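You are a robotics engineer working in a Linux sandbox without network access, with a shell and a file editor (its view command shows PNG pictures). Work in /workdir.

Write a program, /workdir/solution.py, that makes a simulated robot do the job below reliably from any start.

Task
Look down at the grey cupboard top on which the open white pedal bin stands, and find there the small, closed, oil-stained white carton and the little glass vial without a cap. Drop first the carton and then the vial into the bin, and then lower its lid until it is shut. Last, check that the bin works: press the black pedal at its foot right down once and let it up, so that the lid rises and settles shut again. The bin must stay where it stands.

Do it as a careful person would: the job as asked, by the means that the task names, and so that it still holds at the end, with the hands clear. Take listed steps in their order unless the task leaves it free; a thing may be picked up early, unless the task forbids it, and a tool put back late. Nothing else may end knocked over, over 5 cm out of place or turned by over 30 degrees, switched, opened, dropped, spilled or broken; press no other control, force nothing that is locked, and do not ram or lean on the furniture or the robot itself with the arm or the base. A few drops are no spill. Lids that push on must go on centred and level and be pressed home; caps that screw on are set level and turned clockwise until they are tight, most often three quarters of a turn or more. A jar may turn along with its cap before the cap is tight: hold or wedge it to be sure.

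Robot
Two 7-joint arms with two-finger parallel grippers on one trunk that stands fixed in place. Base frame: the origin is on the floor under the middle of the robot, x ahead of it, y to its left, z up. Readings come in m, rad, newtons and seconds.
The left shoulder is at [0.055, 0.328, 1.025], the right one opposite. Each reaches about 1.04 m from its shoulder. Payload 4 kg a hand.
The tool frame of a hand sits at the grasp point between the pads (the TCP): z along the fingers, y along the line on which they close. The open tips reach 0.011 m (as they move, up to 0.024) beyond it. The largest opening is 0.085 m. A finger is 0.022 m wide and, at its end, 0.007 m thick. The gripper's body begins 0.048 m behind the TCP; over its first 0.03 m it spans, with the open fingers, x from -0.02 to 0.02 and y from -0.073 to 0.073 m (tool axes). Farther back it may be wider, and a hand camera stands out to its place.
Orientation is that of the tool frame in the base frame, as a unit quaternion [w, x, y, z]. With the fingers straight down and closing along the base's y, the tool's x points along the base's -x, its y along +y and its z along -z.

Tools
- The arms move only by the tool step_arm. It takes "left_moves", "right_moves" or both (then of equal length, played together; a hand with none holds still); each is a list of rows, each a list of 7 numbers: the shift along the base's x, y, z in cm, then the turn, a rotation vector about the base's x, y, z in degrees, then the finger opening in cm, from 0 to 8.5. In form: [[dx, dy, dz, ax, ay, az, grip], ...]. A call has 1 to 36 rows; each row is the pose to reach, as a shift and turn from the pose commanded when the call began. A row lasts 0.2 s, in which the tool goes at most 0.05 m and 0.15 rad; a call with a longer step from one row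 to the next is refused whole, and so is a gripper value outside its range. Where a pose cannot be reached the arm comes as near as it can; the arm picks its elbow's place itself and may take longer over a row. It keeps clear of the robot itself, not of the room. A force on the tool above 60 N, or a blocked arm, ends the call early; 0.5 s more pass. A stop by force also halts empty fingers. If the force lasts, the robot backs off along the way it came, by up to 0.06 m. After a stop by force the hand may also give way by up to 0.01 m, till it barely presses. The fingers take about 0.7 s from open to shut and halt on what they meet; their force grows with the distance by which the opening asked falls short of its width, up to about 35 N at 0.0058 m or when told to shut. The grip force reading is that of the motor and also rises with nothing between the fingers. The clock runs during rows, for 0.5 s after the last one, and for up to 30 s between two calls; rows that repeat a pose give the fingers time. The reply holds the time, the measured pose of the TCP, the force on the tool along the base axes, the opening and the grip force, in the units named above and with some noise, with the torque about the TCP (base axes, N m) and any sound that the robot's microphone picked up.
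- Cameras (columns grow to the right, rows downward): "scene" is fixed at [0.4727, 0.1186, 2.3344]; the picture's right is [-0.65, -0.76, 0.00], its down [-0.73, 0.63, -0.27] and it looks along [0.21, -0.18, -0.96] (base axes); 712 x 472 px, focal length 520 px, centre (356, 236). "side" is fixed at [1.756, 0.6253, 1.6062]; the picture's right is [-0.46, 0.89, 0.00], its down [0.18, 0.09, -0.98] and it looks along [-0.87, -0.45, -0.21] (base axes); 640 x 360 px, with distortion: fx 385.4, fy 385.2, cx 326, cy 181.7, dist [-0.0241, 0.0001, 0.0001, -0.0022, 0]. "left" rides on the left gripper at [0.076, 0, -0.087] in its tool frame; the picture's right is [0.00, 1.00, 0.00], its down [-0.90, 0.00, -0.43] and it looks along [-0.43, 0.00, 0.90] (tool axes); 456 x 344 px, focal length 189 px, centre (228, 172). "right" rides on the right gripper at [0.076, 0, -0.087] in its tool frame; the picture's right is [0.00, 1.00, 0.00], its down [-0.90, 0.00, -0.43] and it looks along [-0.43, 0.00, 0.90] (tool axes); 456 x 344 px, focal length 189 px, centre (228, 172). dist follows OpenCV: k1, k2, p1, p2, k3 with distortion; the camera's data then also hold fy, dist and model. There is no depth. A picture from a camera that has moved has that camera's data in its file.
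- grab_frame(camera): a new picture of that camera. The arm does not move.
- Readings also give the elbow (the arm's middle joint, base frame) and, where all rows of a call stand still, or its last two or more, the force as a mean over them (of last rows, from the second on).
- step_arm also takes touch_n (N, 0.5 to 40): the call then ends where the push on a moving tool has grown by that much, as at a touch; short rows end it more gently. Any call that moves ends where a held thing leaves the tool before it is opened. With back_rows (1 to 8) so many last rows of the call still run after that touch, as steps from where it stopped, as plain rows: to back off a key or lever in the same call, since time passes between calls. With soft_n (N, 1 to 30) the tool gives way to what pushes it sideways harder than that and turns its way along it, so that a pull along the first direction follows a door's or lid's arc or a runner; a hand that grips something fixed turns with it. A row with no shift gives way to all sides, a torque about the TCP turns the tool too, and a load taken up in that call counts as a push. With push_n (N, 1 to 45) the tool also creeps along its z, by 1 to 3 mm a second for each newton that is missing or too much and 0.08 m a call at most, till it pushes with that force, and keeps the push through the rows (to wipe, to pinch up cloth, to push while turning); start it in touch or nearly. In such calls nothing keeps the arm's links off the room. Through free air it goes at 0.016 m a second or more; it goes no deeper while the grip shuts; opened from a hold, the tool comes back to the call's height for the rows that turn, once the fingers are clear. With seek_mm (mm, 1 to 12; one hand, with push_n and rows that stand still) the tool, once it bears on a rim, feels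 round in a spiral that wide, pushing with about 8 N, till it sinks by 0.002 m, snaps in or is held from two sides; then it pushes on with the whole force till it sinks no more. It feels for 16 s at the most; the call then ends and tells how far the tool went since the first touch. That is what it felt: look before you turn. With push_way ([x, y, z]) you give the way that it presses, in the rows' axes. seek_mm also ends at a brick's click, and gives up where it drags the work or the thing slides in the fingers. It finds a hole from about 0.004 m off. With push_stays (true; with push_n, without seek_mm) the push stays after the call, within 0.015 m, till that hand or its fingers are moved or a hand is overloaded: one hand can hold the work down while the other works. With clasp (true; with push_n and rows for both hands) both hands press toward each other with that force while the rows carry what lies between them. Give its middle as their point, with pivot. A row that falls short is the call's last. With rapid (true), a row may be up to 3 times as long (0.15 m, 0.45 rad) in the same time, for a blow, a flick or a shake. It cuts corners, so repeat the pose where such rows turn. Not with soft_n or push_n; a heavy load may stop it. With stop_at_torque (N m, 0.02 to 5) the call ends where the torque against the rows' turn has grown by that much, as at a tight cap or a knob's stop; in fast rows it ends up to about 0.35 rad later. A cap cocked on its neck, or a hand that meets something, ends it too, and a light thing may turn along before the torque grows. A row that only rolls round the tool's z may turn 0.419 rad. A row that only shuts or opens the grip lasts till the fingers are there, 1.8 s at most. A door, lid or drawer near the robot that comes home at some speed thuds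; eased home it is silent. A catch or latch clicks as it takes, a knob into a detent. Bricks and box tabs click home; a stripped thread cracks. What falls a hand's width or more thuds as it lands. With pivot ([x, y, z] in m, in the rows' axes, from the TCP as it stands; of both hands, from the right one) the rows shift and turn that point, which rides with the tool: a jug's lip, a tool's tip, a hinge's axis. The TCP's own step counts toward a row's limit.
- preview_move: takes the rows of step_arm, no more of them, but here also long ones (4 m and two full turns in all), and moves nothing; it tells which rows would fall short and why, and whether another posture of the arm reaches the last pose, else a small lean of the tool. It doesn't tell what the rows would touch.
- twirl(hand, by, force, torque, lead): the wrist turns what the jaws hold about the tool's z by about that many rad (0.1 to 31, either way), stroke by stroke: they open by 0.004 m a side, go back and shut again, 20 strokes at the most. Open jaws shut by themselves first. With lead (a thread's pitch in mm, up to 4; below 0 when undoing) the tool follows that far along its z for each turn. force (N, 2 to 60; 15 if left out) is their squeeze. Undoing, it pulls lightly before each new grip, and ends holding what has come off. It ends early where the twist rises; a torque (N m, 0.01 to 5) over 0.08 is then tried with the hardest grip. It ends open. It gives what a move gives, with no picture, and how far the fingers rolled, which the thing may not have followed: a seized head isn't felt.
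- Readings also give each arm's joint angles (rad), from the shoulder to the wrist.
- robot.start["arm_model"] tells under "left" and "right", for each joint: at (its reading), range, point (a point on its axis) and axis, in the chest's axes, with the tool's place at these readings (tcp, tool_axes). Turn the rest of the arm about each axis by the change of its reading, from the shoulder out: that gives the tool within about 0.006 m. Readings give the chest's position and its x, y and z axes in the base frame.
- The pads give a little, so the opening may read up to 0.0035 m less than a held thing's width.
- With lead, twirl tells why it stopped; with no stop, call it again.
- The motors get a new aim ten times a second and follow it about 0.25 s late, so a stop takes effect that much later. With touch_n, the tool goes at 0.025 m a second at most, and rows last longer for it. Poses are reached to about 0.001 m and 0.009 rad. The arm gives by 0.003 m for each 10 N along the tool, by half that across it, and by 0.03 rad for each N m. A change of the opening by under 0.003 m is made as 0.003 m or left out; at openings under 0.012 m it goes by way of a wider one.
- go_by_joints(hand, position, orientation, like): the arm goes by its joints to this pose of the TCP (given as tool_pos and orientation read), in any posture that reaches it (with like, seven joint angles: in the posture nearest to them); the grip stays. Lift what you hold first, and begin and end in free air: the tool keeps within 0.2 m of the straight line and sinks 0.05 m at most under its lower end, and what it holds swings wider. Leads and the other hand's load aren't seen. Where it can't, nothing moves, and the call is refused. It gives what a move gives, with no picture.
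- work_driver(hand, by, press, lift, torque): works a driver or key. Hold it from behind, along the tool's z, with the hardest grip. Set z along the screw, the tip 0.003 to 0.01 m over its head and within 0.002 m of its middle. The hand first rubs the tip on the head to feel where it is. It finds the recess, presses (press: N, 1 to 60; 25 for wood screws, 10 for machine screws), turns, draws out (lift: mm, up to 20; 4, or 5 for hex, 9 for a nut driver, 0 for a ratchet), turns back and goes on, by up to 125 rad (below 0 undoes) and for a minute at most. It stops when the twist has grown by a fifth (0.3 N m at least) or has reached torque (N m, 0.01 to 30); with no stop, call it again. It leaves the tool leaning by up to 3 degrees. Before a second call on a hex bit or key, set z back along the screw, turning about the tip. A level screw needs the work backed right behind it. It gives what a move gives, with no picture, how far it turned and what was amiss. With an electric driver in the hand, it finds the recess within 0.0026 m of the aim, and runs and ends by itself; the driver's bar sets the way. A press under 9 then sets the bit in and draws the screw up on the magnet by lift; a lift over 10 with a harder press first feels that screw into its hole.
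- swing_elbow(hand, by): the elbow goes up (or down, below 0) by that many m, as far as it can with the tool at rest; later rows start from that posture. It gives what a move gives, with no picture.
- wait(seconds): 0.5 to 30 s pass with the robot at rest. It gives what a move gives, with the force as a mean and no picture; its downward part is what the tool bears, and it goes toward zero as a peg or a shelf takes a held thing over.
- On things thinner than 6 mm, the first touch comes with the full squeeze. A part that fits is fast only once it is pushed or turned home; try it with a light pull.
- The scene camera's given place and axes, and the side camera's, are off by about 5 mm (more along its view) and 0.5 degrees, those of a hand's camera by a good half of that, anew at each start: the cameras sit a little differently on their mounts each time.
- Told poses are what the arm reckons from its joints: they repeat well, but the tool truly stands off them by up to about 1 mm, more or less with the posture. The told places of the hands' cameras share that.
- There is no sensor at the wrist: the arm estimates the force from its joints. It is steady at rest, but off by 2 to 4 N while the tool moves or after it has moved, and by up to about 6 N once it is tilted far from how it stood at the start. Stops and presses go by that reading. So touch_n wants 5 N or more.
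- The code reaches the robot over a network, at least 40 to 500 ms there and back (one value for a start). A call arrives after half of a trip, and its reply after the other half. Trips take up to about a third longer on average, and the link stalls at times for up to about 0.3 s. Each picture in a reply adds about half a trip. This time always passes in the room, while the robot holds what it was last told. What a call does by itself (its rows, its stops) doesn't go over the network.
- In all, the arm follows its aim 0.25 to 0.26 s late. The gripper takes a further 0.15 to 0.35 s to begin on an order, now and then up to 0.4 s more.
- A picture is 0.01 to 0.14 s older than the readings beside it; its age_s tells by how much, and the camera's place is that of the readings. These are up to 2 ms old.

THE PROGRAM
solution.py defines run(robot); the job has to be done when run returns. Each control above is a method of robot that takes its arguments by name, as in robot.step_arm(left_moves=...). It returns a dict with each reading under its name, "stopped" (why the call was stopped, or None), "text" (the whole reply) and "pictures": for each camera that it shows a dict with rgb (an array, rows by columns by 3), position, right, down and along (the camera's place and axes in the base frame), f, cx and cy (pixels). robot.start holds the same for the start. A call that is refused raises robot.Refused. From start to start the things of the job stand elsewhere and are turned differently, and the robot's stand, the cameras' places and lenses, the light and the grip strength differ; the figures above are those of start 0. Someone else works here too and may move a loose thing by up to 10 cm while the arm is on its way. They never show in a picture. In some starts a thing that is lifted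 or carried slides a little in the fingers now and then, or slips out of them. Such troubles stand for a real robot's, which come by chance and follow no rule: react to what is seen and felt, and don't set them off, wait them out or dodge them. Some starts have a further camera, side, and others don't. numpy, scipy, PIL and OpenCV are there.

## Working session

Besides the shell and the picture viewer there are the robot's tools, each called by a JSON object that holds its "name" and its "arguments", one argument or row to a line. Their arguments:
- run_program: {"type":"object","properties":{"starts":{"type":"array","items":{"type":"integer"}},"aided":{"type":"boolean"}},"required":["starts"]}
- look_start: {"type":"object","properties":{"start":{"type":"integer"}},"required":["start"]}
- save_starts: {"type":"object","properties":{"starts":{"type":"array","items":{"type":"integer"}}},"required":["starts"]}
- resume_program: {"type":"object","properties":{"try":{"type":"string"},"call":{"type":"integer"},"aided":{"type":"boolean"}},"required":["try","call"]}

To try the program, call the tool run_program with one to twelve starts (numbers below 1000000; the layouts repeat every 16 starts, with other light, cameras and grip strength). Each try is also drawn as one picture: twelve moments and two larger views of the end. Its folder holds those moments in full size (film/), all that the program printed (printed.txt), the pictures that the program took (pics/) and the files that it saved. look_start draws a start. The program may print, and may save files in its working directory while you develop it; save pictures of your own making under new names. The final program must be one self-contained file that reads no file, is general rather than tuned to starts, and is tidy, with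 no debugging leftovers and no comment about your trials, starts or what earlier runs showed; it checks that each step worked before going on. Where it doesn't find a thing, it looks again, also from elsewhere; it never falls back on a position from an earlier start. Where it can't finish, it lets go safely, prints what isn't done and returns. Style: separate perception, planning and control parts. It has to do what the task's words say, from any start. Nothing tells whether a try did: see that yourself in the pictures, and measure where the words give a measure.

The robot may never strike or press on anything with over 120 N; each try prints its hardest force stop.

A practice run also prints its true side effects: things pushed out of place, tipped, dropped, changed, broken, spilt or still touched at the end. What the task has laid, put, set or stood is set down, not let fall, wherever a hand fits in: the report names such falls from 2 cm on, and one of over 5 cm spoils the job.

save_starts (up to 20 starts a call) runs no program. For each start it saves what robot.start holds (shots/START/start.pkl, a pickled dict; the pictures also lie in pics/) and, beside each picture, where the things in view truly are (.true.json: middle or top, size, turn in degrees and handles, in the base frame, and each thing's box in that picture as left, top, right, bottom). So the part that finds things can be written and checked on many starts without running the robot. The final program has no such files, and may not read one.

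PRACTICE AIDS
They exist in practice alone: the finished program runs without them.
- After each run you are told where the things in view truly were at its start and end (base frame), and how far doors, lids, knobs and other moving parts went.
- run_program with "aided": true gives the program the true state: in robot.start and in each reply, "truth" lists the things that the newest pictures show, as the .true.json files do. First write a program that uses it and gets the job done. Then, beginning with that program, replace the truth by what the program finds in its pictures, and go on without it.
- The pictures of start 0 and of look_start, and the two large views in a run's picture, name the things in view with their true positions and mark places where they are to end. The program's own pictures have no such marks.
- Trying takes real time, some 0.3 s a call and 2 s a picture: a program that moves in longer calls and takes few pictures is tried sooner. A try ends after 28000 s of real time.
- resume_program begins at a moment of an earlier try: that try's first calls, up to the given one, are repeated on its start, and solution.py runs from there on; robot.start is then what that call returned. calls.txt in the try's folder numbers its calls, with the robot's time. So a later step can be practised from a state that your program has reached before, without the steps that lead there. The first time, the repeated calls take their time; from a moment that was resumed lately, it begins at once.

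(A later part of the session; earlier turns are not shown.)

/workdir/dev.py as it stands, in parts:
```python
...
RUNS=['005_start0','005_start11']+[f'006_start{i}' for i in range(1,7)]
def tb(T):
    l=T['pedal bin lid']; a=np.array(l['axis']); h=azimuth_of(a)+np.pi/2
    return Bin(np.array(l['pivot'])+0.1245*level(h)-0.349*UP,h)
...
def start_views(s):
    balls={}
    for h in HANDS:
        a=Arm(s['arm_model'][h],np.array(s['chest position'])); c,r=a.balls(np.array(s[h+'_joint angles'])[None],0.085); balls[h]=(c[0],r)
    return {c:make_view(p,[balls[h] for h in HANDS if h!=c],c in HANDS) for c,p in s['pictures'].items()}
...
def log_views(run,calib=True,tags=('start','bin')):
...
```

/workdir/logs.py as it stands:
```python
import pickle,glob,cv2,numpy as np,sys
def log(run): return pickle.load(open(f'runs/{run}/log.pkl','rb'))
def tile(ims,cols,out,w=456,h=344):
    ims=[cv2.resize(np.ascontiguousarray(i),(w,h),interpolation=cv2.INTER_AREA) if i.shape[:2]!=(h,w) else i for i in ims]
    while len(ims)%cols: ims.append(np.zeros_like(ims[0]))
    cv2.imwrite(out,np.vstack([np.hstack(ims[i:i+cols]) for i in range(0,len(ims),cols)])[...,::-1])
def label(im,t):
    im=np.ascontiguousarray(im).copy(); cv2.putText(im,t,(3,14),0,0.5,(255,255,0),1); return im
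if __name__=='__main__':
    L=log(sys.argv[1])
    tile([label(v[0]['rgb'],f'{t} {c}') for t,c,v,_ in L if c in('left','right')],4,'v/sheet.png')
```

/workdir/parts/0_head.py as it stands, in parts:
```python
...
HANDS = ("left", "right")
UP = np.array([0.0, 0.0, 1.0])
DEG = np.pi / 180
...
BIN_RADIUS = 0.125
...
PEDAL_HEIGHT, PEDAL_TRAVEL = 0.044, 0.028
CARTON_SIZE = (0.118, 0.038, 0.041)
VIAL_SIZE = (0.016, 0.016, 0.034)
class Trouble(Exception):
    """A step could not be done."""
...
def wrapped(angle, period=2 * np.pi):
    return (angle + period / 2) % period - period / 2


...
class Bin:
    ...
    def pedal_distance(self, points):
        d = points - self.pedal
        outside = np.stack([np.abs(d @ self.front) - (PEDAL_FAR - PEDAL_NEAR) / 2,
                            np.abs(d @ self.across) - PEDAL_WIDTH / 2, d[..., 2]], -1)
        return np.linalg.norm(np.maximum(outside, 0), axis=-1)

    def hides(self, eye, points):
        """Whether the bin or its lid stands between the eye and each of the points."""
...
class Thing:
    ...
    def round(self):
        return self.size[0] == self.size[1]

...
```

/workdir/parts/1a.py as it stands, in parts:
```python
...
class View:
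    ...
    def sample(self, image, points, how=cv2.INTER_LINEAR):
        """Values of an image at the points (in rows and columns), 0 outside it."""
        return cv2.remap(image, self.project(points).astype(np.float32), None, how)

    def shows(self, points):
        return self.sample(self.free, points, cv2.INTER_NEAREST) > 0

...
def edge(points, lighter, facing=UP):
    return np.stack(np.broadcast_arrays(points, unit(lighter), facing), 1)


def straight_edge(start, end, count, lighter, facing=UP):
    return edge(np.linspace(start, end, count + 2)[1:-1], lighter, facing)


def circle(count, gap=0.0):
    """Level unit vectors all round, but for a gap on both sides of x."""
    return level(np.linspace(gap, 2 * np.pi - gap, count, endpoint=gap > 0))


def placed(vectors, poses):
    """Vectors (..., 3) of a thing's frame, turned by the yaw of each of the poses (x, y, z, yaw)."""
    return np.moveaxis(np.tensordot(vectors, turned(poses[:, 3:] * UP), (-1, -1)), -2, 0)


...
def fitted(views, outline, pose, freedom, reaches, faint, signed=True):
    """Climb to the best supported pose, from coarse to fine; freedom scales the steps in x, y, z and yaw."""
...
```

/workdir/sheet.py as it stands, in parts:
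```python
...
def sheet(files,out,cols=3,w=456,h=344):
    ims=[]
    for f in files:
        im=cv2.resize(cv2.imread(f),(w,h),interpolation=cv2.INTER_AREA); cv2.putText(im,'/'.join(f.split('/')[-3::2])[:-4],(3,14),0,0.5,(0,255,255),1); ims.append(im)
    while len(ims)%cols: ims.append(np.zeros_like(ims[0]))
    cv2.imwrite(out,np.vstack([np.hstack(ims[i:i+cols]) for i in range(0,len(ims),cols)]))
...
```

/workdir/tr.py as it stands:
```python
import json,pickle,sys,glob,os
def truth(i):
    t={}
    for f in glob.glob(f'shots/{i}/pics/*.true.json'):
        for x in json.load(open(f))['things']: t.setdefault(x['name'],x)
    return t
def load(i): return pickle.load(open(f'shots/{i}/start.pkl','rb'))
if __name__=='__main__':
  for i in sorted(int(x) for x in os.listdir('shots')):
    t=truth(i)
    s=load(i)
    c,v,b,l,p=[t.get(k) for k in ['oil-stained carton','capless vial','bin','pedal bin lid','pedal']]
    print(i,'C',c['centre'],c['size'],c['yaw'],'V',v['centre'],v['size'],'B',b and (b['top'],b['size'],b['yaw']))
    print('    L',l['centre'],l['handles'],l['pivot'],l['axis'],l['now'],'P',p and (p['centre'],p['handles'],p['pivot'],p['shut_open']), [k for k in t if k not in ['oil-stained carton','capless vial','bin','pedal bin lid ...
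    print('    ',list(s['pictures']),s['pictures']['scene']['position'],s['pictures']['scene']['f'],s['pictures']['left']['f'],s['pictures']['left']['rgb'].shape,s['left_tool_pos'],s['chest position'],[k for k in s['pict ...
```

View /workdir/v/sheet.png

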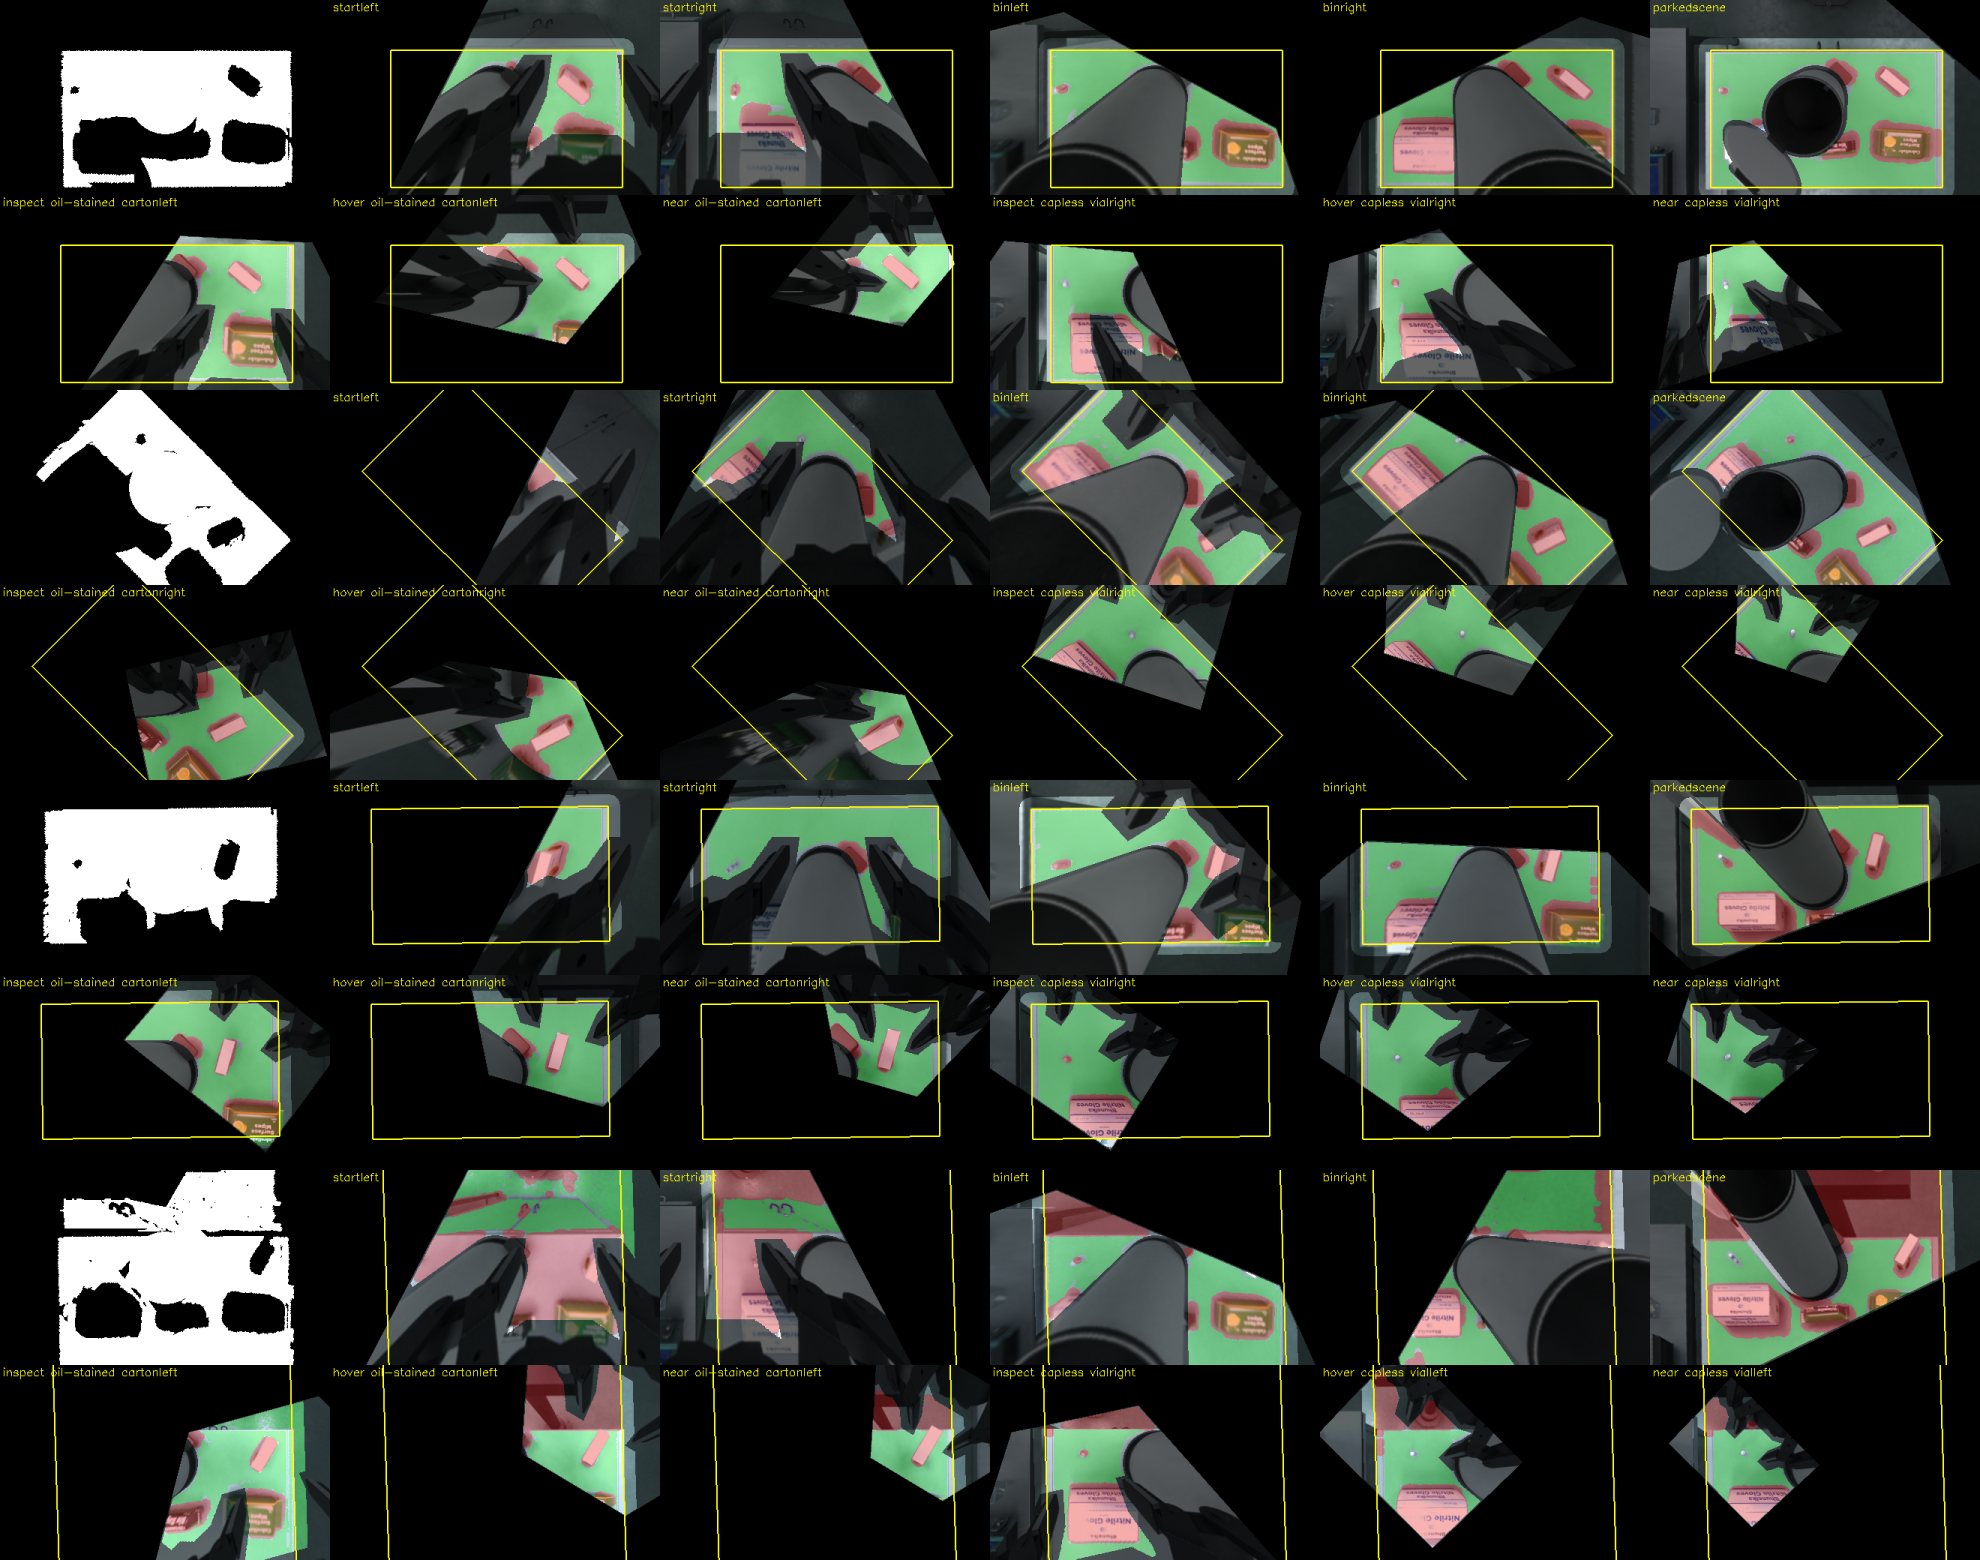

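```bash
cd /workdir && cat > parts/1b.py <<'EOF'

CELL = 0.003


def opened(cells, radius):
    """The cells without the parts that are too narrow to hold a disc of this radius."""
    size = 2 * round(radius / CELL) + 1
    disc = cv2.getStructuringElement(cv2.MORPH_ELLIPSE, (size, size))
    return cv2.morphologyEx(np.uint8(cells), cv2.MORPH_OPEN, disc) > 0


def distance_to(cells):
    return cv2.distanceTransform(np.uint8(~cells), cv2.DIST_L2, 5) * CELL


def along_sight(view, points, height):
    """Where the lines of sight through the points reach a height."""
    rays = points - view.eye
    return view.eye + rays * (height - view.eye[2]) / np.minimum(rays[..., 2:], -1e-3)


@dataclass(frozen=True)
class Reading:
    """What one view tells of each cell of the cupboard top."""
    view: View
    seen: np.ndarray
    bare: np.ndarray
    covered: np.ndarray     # by something well larger than the vial
    lightness: np.ndarray   # against that of the bare top
    tint: np.ndarray        # red, green and blue, likewise


class TopMap:
    """The cupboard top as a grid of cells round the bin: how far it goes, and where it is clear."""

    def __init__(self, bin_, views):
        """Grow the bare top from the bin's foot through the views, of which the first is from high above."""
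        steps = np.arange(-0.78, 0.78, CELL)
        self.cells = bin_.foot + np.stack(np.meshgrid(steps, steps, [0], indexing="ij"), -1)[:, :, 0]
        radial = np.linalg.norm(self.cells - bin_.foot, axis=-1)
        self.by_bin = (radial < BIN_RADIUS + 0.02) | (bin_.pedal_distance(self.cells + PEDAL_HEIGHT * UP) < 0.025)
        self.bin, self.clear, self.beyond = bin_, radial < BIN_RADIUS + 0.07, np.zeros_like(radial)
        self.clear = self.read(views[0]).bare
        for view in views[1:]:
            self.clear |= self.read(view).bare
        if self.clear.sum() * CELL ** 2 < 0.05:
            raise Trouble("the cupboard top was not made out")
        corners = cv2.boxPoints(cv2.minAreaRect(np.argwhere(self.clear)[:, ::-1].astype(np.float32)))
        within = cv2.fillConvexPoly(np.zeros_like(radial, np.uint8), np.rint(corners).astype(np.int32), 1) > 0
        self.beyond = distance_to(within) - distance_to(~within)
        self.corners = self.cells[0, 0] + CELL * np.column_stack([corners[:, ::-1], np.zeros(4)])

    def at(self, grid, points):
        index = np.clip(np.rint((points - self.cells[0, 0])[..., :2] / CELL).astype(int), 0, len(grid) - 1)
        return grid[index[..., 0], index[..., 1]]

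    def read(self, view):
        """The bare top is the smooth stretch of the picture that reaches the cells known to be clear."""
        smooth = cv2.GaussianBlur(view.colour, (0, 0), 1.1)
        slope = np.sqrt(sum(np.square(part) for part in np.gradient(smooth, axis=(0, 1))).mean(2))
        flat = cv2.morphologyEx(np.uint8((slope < 0.012) & (view.free > 0)), cv2.MORPH_OPEN, np.ones((3, 3)))
        patches = cv2.dilate(np.float32(cv2.connectedComponents(flat, connectivity=4)[1]), np.ones((5, 5)))
        rays = view.eye - self.cells
        seen = view.shows(self.cells) & (rays[..., 2] > 0.5 * np.hypot(rays[..., 0], rays[..., 1]))
        seen &= self.beyond < 0.05
        seen[seen] = ~self.bin.hides(view.eye, self.cells[seen])
        patches = view.sample(patches, self.cells, cv2.INTER_NEAREST).astype(int) * seen
        colours = view.sample(smooth, self.cells)
        seeds = (distance_to(~self.clear) > 0.015) & ~self.by_bin & (patches > 0)
        if seeds.sum() < 100:
            return Reading(view, *np.zeros((4, *seen.shape), bool), np.zeros_like(colours))
        colours -= np.percentile(colours[seeds], 65, axis=0)
        lightness = colours.mean(-1)
        tint = colours - lightness[..., None]
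        alike = (np.abs(tint).max(-1) < 0.07) & (np.abs(lightness) < 0.5) & (patches > 0)
        areas = np.bincount(patches.ravel()) * CELL ** 2
        seeded = np.bincount(patches[seeds & alike & (np.abs(lightness) < 0.12)], minlength=len(areas)) > 30
        bare = (seeded & (areas > 0.008))[patches] & alike
        return Reading(view, seen, bare, opened(seen & ~bare & (self.beyond < 0), 0.015), lightness, tint)


def box_outline(size):
    """The edges of a box's top, and then in the same order those of its underside."""
    length, width, height = size
    corners = np.array([(1, 1, 0), (-1, 1, 0), (-1, -1, 0), (1, -1, 0), (1, 1, 0)]) * (length / 2, width / 2, 0)
    underside = np.vstack([straight_edge(a, b, 4 + int(np.linalg.norm(b - a) / 0.02), -(a + b), a + b)
                           for a, b in zip(corners, corners[1:])])
    return np.vstack([edge(underside[:, 0] + height * UP, underside[:, 1]), underside])


def thing_outline(size):
    if size == VIAL_SIZE:
        ring = circle(20)
        return np.vstack([edge(VIAL_TOP_RADIUS * ring + size[2] * UP, -ring),
                          edge(size[0] / 2 * ring[::2], -ring[::2], ring[::2])])
    outline = box_outline(size)
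    if size == LYING_VIAL_SIZE:
        return outline[:len(outline) // 2] * [(1, 1, 0.5), (1, 1, 1), (1, 1, 1)]
    return outline


def fit_thing(views, guess, reaches):
    freedom = (1, 1, 0, 0 if guess.round else 2 / guess.size[0])
    pose, score = fitted(views, thing_outline(guess.size), np.append(guess.foot, guess.yaw),
                         freedom, reaches, 0.06, signed=False)
    return replace(guess, foot=pose[:3], yaw=pose[3]), score


def carton_guesses(top, reading):
    """Boxes that are white or brown within their outline, and not so round it; each with how well it holds."""
    view, (red, green, _) = reading.view, np.moveaxis(reading.tint, -1, 0)
    pale = reading.covered & ~top.by_bin & (green - red < 0.1) & ((reading.lightness > -0.3) | (red > 0.1))
    middles = top.cells[::3, ::3][(distance_to(~pale) > 0.008)[::3, ::3]]
    outside = np.where(reading.seen, pale, 0.4)
    guesses = []
    for size in (CARTON_SIZE, UPENDED_CARTON_SIZE):
        places = along_sight(view, middles, top.bin.foot[2] + size[2]) - size[2] * UP
        poses = np.array([(*place, yaw) for place in places for yaw in np.arange(0, 180, 12) * DEG]).reshape(-1, 4)
        if not len(poses):
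            break
        upper, lower = np.split(placed(box_outline(size), poses), 2, axis=1)
        inner = poses[:, None, :3] + upper[:, :, 0] * (0.8, 0.6, 1)
        facing = ((view.eye - poses[:, None, :3]) * lower[:, :, 2]).sum(-1, keepdims=True) > 0
        outer = poses[:, None, :3] + np.where(facing, lower[:, :, 0], upper[:, :, 0]) - 0.014 * upper[:, :, 1]
        scores = (top.at(pale, along_sight(view, inner, top.bin.foot[2])).mean(1)
                  - top.at(outside, along_sight(view, outer, top.bin.foot[2])).mean(1))
        for _ in range(2):
            best = scores.argmax()
            guesses.append((Thing("carton", poses[best, :3], poses[best, 3], size), scores[best]))
            scores[np.linalg.norm(poses[:, :3] - poses[best, :3], axis=1) < 0.1] = 0
    return guesses


def vial_guesses(top, reading):
    """Small colourless spots with edges in all directions that lie by themselves on the top."""
    view = reading.view
    down, right = np.gradient(view.grey)
    damping = (np.hypot(down, right) + 0.03) ** 2
    a, b, c = (cv2.GaussianBlur(view.sample(part / damping, top.cells), (0, 0), 0.007 / CELL)
               for part in (down * down, down * right, right * right))
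    spotted = (a + c) / 2 - np.hypot((a - c) / 2, b)
    if not reading.bare.any():
        return []
    spotted /= np.median(spotted[reading.bare]) + 0.004
    alone = (distance_to(reading.covered | top.by_bin) > 0.02) & (distance_to(~reading.seen) > 0.015)
    peaks = (spotted == ndimage.maximum_filter(spotted, 15)) & alone & (top.beyond < 0.03) & (spotted > 2)
    guesses = []
    for cell, strength in zip(top.cells[peaks], spotted[peaks]):
        if np.linalg.norm(top.corners - cell, axis=1).min() > 0.04:
            foot = along_sight(view, cell, cell[2] + VIAL_SIZE[2] / 2) - VIAL_SIZE[2] / 2 * UP
            guesses.append((Thing("vial", foot, 0.0, VIAL_SIZE), strength, top.at(reading.bare, cell + 0.035 * circle(24)).mean(), top.at(top.beyond, cell)))
    return guesses

VIAL_TOP_RADIUS=0.0068
LYING_VIAL_SIZE=(0.034,0.016,0.016)
UPENDED_CARTON_SIZE=(0.041,0.038,0.118)
EOF
cat >> dev.py <<'EOF'
def show(top,rd):
    im=np.clip(np.exp(rd.view.sample(rd.view.colour,top.cells))-25,0,255)
    im[~rd.seen]*=0.4
    im[rd.bare]=im[rd.bare]*0.7+np.array([0,70,0]); im[rd.covered]=im[rd.covered]*0.7+np.array([70,0,0])
    im[np.abs(top.beyond)<0.004]=(255,255,0)
    return im.astype(np.uint8)[130:390,40:480]
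def log_top(L):
    B=tb(L[0][3])
    vs=[v for t,c,v,T in L if (t,c)==('parked','scene')]+[v for t,c,v,T in L if t=='bin' or (t=='start' and c in HANDS)]
    return B,TopMap(B,vs)
EOF
cat > t6.py <<'EOF'
exec(open('dev.py').read())
ims=[]
for r in RUNS:
    L,offs=log_views(r); B,top=log_top(L); print(r,np.linalg.norm(top.corners-np.roll(top.corners,1,0),axis=1)[:2])
    ims.append(np.dstack([np.uint8(top.clear)*255]*3)[130:390,40:480])
    ims+=[label(show(top,top.read(v)),t+c) for t,c,v,T in L if (t in('bin','parked') and c!='side') or t.startswith(('inspect'))][:5]
tile(ims,6,'v/sheet.png',330,195)
for i in range(20):
    s=load(i); V=start_views(s); B=tb(truth(i))
    top=TopMap(B,[V[c] for c in ('scene','left','right')]); print(i,np.sort(np.linalg.norm(top.corners-np.roll(top.corners,1,0),axis=1)[:2]),end=' ')
EOF
python3 t6.py
```

```text
005_start0 [0.561 0.951]
005_start11 [0.952 0.554]
006_start1 [0.555 0.958]
006_start2 [0.567 0.952]
006_start3 [0.952 0.562]
006_start4 [0.993 0.59 ]
006_start5 [0.552 0.954]
006_start6 [0.564 0.942]
0 [0.56  0.932] 1 [0.546 0.943] 2 [0.567 0.936] 3 [0.552 0.932] 4 [0.567 0.945] 5 [0.552 0.933] 6 [0.561 0.927] 7 [0.555 0.936] 8 [0.45  0.569] 9 [0.547 0.94 ] 10 [0.554 0.95 ] 11 [0.556 0.908] 12 [0.549 0.921] 13 [0.548 0.955] 14 [0.567 0.627] 15 [0.49  0.943] 16 [0.546 0.957] 17 [0.538 0.949] 18 [0.513 0.903] 19 [0.555 0.958] 
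```

View /workdir/v/sheet.png

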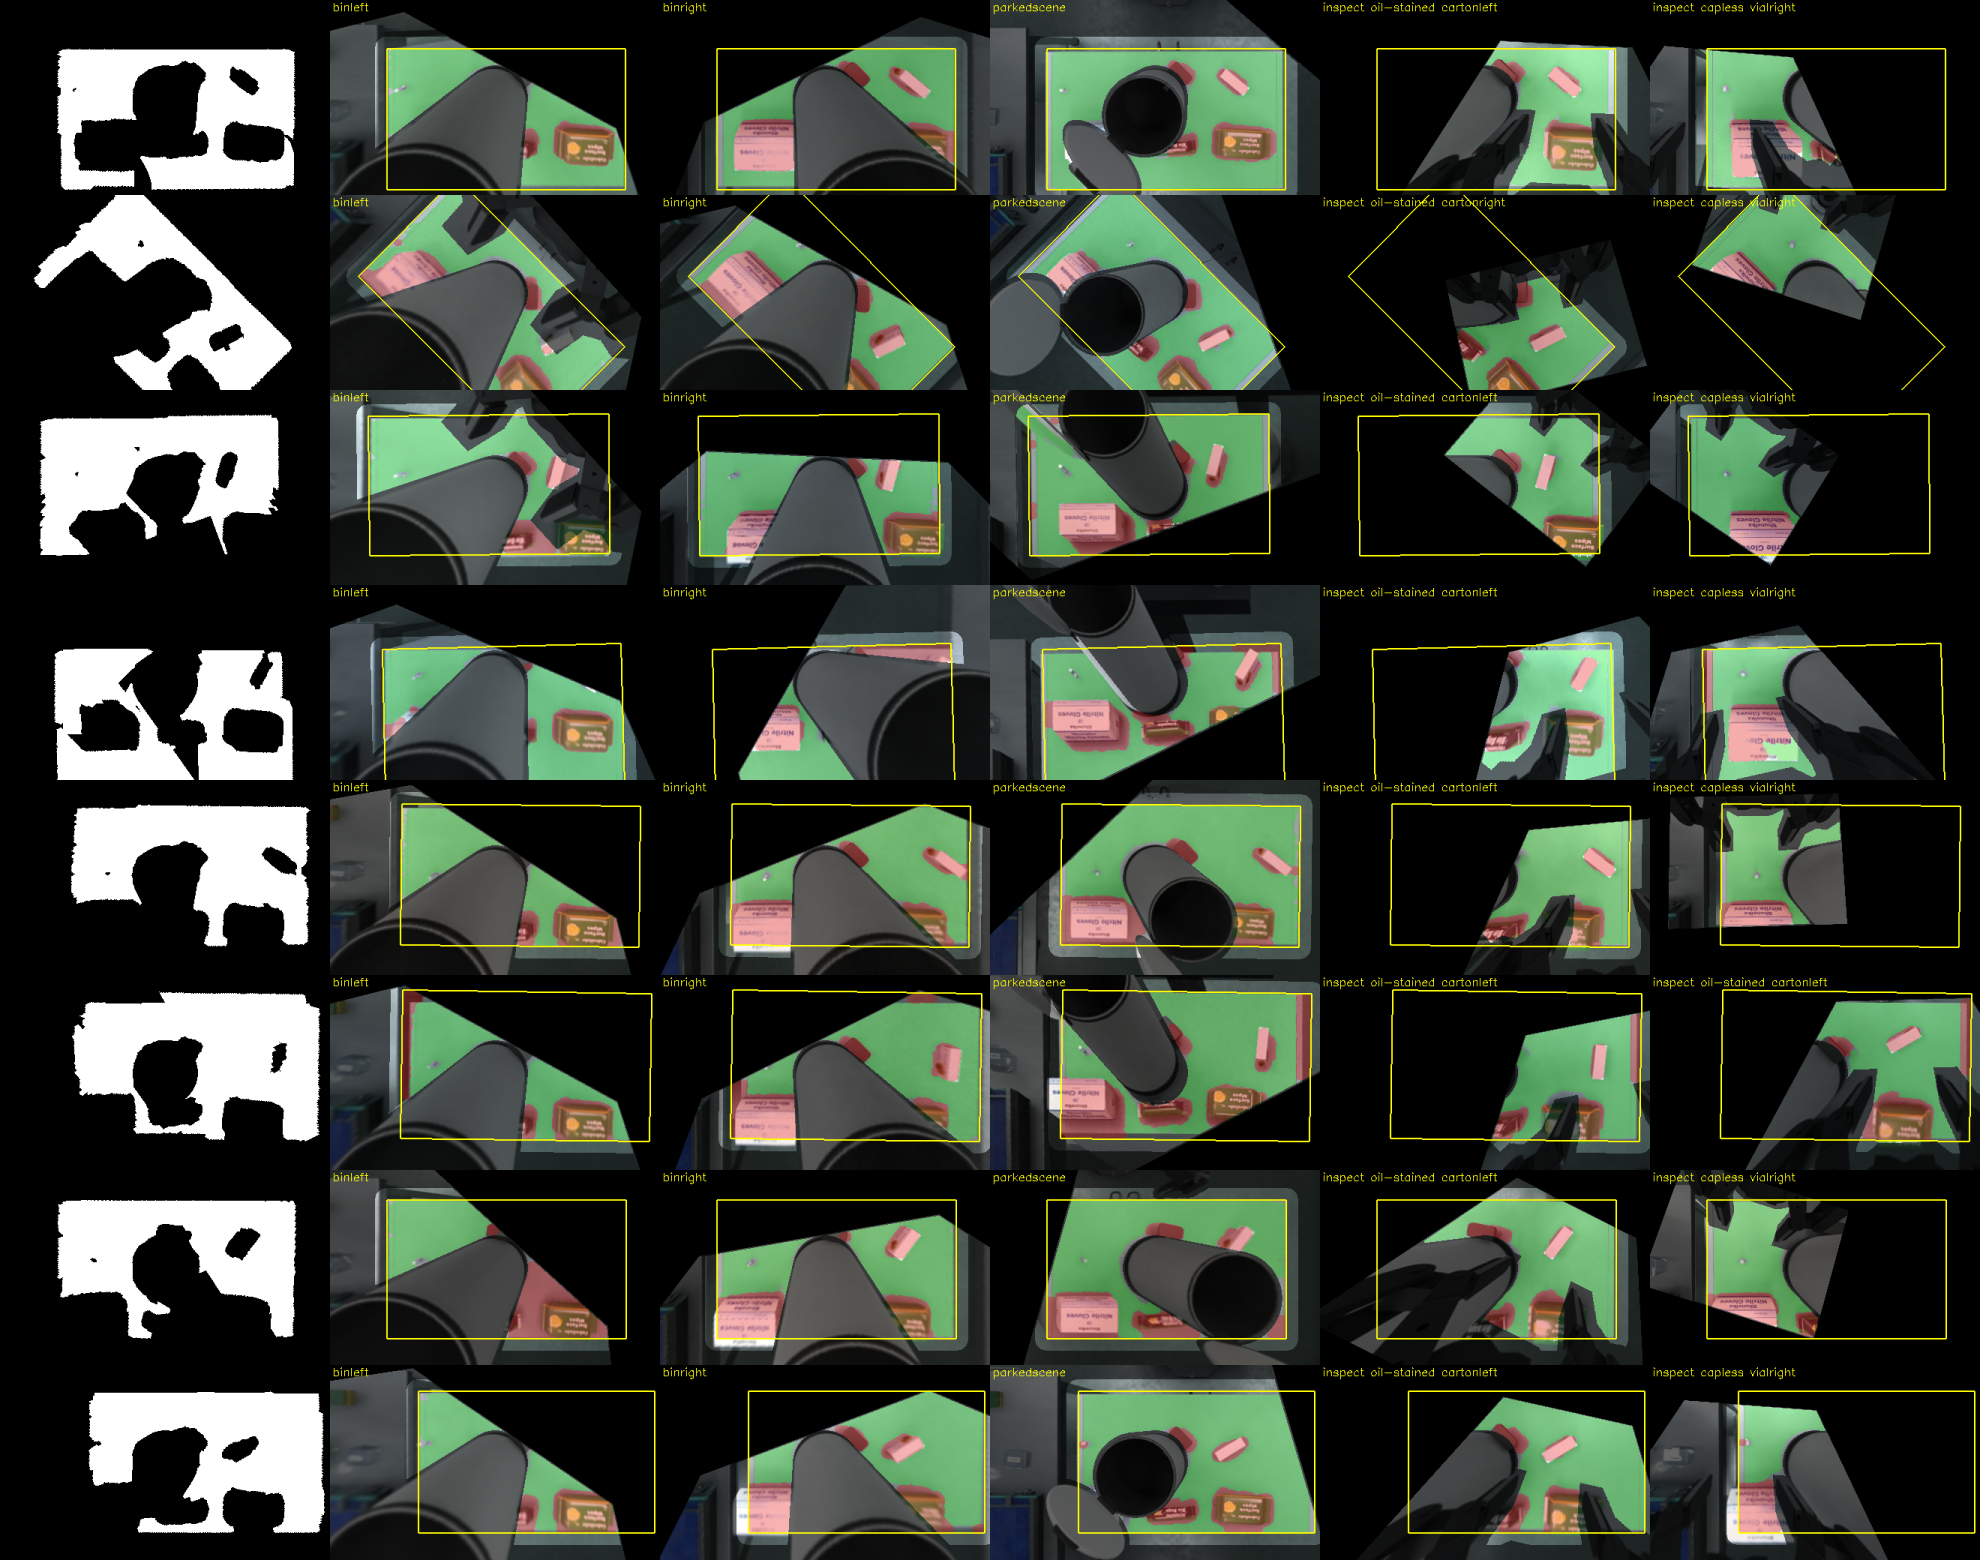

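```bash
cd /workdir && cat > t7.py <<'EOF'
exec(open('dev.py').read())
name=sys.argv[1]; key={'carton':'oil-stained carton','vial':'capless vial'}[name]
G_={'carton':carton_guesses,'vial':vial_guesses}[name]
def line(top,v,t):
    rd=top.read(v); c=np.array(t['centre']); vis=top.at(rd.seen,along_sight(v,c,0.86))
    gs=sorted(G_(top,rd),key=lambda g:-g[1]); s='V ' if vis else '- '
    for g in gs[:4]:
        if g[1]<0.35: continue
        th,sc=fit_thing([v],g[0],(0.008,0.004,0.002,0.001) if name=='carton' else (0.004,0.002,0.001))
        e=(th.foot-c)[:2]*1000; ok=np.linalg.norm(e)<30
        s+=(' [%.0f,%.0f,%.0f]'%(*e,wrapped(th.yaw-(t['yaw']+90)*DEG,np.pi)/DEG if name=='carton' else 0) if ok else ' FALSE')+('U' if th.size==UPENDED_CARTON_SIZE else '')+' %.2f/%.2f'%(g[1],sc)+(' b%.1f %.2f'%g[2:] if len(g)>2 else '')
    return s
for r in RUNS:
    L,offs=log_views(r); B,top=log_top(L); print(r)
    for t,c,v,T in L:
        if (t in('bin','parked') and c!='side') or (t=='start' and c in HANDS) or (t.startswith(('inspect','hover','near')) and name in t):
            print('  ',t[:6],c[:2],line(top,v,T[key]))
EOF
python3 t7.py carton
```

```text
005_start0
   start le V  [-2,-1,-0] 1.00/0.64 FALSEU 1.00/0.51 FALSE 0.43/0.36
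   start ri -  FALSE 1.00/0.46 FALSEU 1.00/0.38 FALSEU 0.65/0.33 FALSE 0.41/0.48
   bin le -  FALSEU 1.00/0.58 FALSE 0.50/0.69
   bin ri V  FALSEU 1.00/0.49 FALSEU 0.95/0.56 [-0,2,-1] 0.93/0.83 FALSE 0.68/0.53
   parked sc V  FALSEU 0.82/0.76 [7,-3,0] 0.79/0.87 FALSEU 0.77/0.65 FALSE 0.50/0.53
   inspec le V  [-1,1,-0] 1.00/0.73 FALSEU 1.00/0.34 FALSEU 0.77/0.55 FALSE 0.61/0.61
   hover  le V  [0,1,-0] 1.00/0.78 FALSEU 0.86/0.40 FALSEU 0.54/0.48 FALSE 0.51/0.49
   near o le V  [1,1,-0] 1.00/0.68 FALSEU 0.51/0.37
005_start11
   start le -  FALSEU 0.53/0.34 FALSE 0.38/0.36
   start ri -  FALSEU 0.95/0.50 FALSE 0.71/0.47 FALSEU 0.61/0.50
   bin le -  FALSEU 1.00/0.66 FALSEU 0.77/0.44 FALSE 0.68/0.52 FALSE 0.59/0.52
   bin ri V  [2,1,-0] 1.00/0.81 FALSEU 1.00/0.52 FALSEU 1.00/0.57 FALSE 0.86/0.61
   parked sc V  FALSEU 1.00/0.39 [6,-1,0] 0.96/0.85 FALSEU 0.82/0.70 FALSE 0.68/0.45
   inspec ri V  [-26,13,-31]U 1.00/0.37 [1,1,0] 0.96/0.83 FALSEU 0.68/0.52 FALSE 0.54/0.62
   hover  ri V  [1,1,-0] 0.93/0.76 FALSEU 0.91/0.35
   near o ri V  [-11,18,6] 0.94/0.39
006_start1
   start le V  FALSEU 0.89/0.28 [-2,-4,1] 0.88/0.81
   start ri -  FALSEU 0.76/0.59 FALSE 0.58/0.43 FALSEU 0.54/0.50 FALSE 0.54/0.25
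   bin le V  FALSEU 0.85/0.64 FALSE 0.79/0.49 FALSEU 0.69/0.45 [4,-1,0] 0.67/0.88
   bin ri V  FALSEU 0.95/0.63 FALSEU 0.93/0.53 [2,-2,1] 0.91/0.81 FALSE 0.75/0.57
   parked sc V  [8,24,33]U 1.00/0.50 [-9,-1,1] 0.93/0.79 FALSEU 0.86/0.50 FALSE 0.68/0.65
   inspec le V  [1,-2,0] 1.00/0.87 FALSEU 0.86/0.36
   hover  ri V  [1,-0,1] 1.00/0.86 FALSEU 0.95/0.41
   near o ri V  [1,-0,1] 1.00/0.79 FALSEU 0.60/0.46
006_start2
   start le -  FALSEU 0.98/0.58 [2,-6,7] 0.82/0.61 FALSEU 0.71/0.46 FALSE 0.49/0.40
   start ri -  FALSEU 0.91/0.45 FALSE 0.82/0.36 FALSE 0.64/0.60 FALSEU 0.55/0.54
   bin le -  FALSEU 1.00/0.59 FALSEU 0.87/0.64 FALSE 0.70/0.57 FALSE 0.54/0.66
   bin ri -  FALSEU 0.77/0.51 FALSE 0.76/0.54 FALSEU 0.74/0.51 FALSE 0.68/0.51
   parked sc V  FALSEU 1.00/0.44 FALSEU 0.86/0.49 [9,-22,0] 0.86/0.82 FALSE 0.78/0.54
   inspec le V  [3,-0,0] 1.00/0.56 FALSEU 1.00/0.26 FALSE 0.50/0.60 FALSEU 0.50/0.55
   hover  le V  [-0,2,1] 1.00/0.54 [6,-12,27]U 0.77/0.25
   near o le V  [-1,1,0] 1.00/0.72 FALSEU 0.55/0.45
006_start3
   start le V  [2,-1,-1] 1.00/0.68 FALSEU 1.00/0.37 FALSEU 0.68/0.50 FALSE 0.68/0.38
   start ri -  FALSE 1.00/0.38 FALSEU 0.95/0.25 FALSE 0.58/0.61 FALSEU 0.41/0.52
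   bin le -  FALSEU 0.86/0.69 FALSEU 0.66/0.68 FALSE 0.46/0.74 FALSE 0.41/0.78
   bin ri V  FALSEU 1.00/0.49 FALSEU 0.86/0.52 [-2,-2,-2] 0.86/0.80 FALSE 0.71/0.48
   parked sc V  FALSEU 0.86/0.48 [-4,5,-1] 0.86/0.81 FALSEU 0.77/0.52 FALSE 0.68/0.48
   inspec le V  [-0,1,-1] 1.00/0.78 [-9,15,56]U 1.00/0.38 FALSEU 0.48/0.62 FALSE 0.36/0.60
   hover  le V  [0,1,-0] 0.96/0.79 FALSEU 0.91/0.39 FALSE 0.54/0.29 FALSEU 0.36/0.33
   near o le V  [0,0,-1] 1.00/0.79 FALSEU 0.51/0.39 FALSE 0.41/0.36
006_start4
   start le V  FALSEU 1.00/0.46 [-1,-2,-1] 0.96/0.77 FALSEU 0.64/0.37 FALSE 0.57/0.38
   start ri -  FALSEU 0.95/0.38 FALSE 0.93/0.41 FALSE 0.86/0.47 FALSEU 0.68/0.61
   bin le -  FALSEU 0.86/0.60 FALSEU 0.50/0.43 FALSE 0.46/0.70
   bin ri V  [5,6,-2] 1.00/0.74 FALSEU 1.00/0.53 FALSEU 0.91/0.50 FALSE 0.68/0.48
   parked sc V  [-7,-8,89]U 0.95/0.58 FALSEU 0.89/0.61 FALSE 0.79/0.41 FALSE 0.71/0.57
   inspec le V  [-0,-2,0] 1.00/0.85 FALSEU 0.91/0.44 FALSE 0.59/0.20 FALSEU 0.55/0.22
   hover  le V  [-2,-1,0] 1.00/0.84 FALSEU 1.00/0.38 FALSE 0.66/0.67 FALSEU 0.55/0.48
   near o le V  [-1,-1,0] 1.00/0.82 FALSEU 0.62/0.31 FALSE 0.61/0.25
   inspec le V  [0,-2,-1] 1.00/0.80 [-17,-19,31]U 1.00/0.38 FALSEU 0.75/0.51 FALSE 0.66/0.62
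   hover  le V  [-1,-1,0] 1.00/0.85 FALSE 0.81/0.31 [3,-7,55]U 0.77/0.32 FALSEU 0.53/0.17
   near o le V  [-0,-1,-0] 0.96/0.86 FALSEU 0.51/0.33
006_start5
   start le -  FALSEU 0.55/0.44 FALSE 0.37/0.51
   start ri V  [-1,2,-2] 1.00/0.77 FALSEU 1.00/0.49 FALSEU 1.00/0.37 FALSE 0.69/0.46
   bin le -  FALSE 0.75/0.51 FALSEU 0.75/0.60 FALSE 0.63/0.30 FALSEU 0.63/0.48
   bin ri V  [-1,-1,-0] 1.00/0.77 FALSEU 1.00/0.45 FALSEU 0.91/0.47 FALSE 0.68/0.62
   parked sc V  FALSEU 1.00/0.45 [-2,10,-4] 0.83/0.73 FALSEU 0.80/0.46 FALSE 0.71/0.50
   inspec le V  [0,-0,-1] 1.00/0.86 FALSEU 0.95/0.58 FALSEU 0.91/0.43 FALSE 0.61/0.64
   hover  ri V  [0,-1,-0] 1.00/0.86 FALSEU 0.68/0.52 FALSE 0.63/0.24 FALSEU 0.45/0.19
   near o ri V  [0,-1,0] 1.00/0.85 FALSEU 0.55/0.48
006_start6
   start le V  FALSEU 0.98/0.45 [-12,19,4] 0.86/0.58 FALSE 0.68/0.35 FALSEU 0.50/0.44
   start ri -  FALSE 1.00/0.41 FALSEU 1.00/0.49 FALSEU 0.80/0.74 FALSE 0.65/0.51
   bin le -  FALSEU 0.95/0.67 FALSEU 0.83/0.62 FALSE 0.56/0.56 FALSE 0.43/0.71
   bin ri V  [-6,-3,-1] 1.00/0.73 FALSEU 1.00/0.51 FALSEU 0.82/0.50 FALSE 0.71/0.44
   parked sc V  FALSEU 0.82/0.81 [27,1,-29] 0.79/0.39 FALSEU 0.77/0.65 FALSE 0.46/0.56
   inspec le V  [1,1,-1] 1.00/0.76 FALSEU 0.95/0.36 FALSEU 0.82/0.54 FALSE 0.64/0.56
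   hover  le V  [0,-0,-1] 0.93/0.78 FALSEU 0.82/0.38 FALSEU 0.39/0.57
   near o le V  [0,0,-0] 1.00/0.79 FALSEU 0.45/0.37
```

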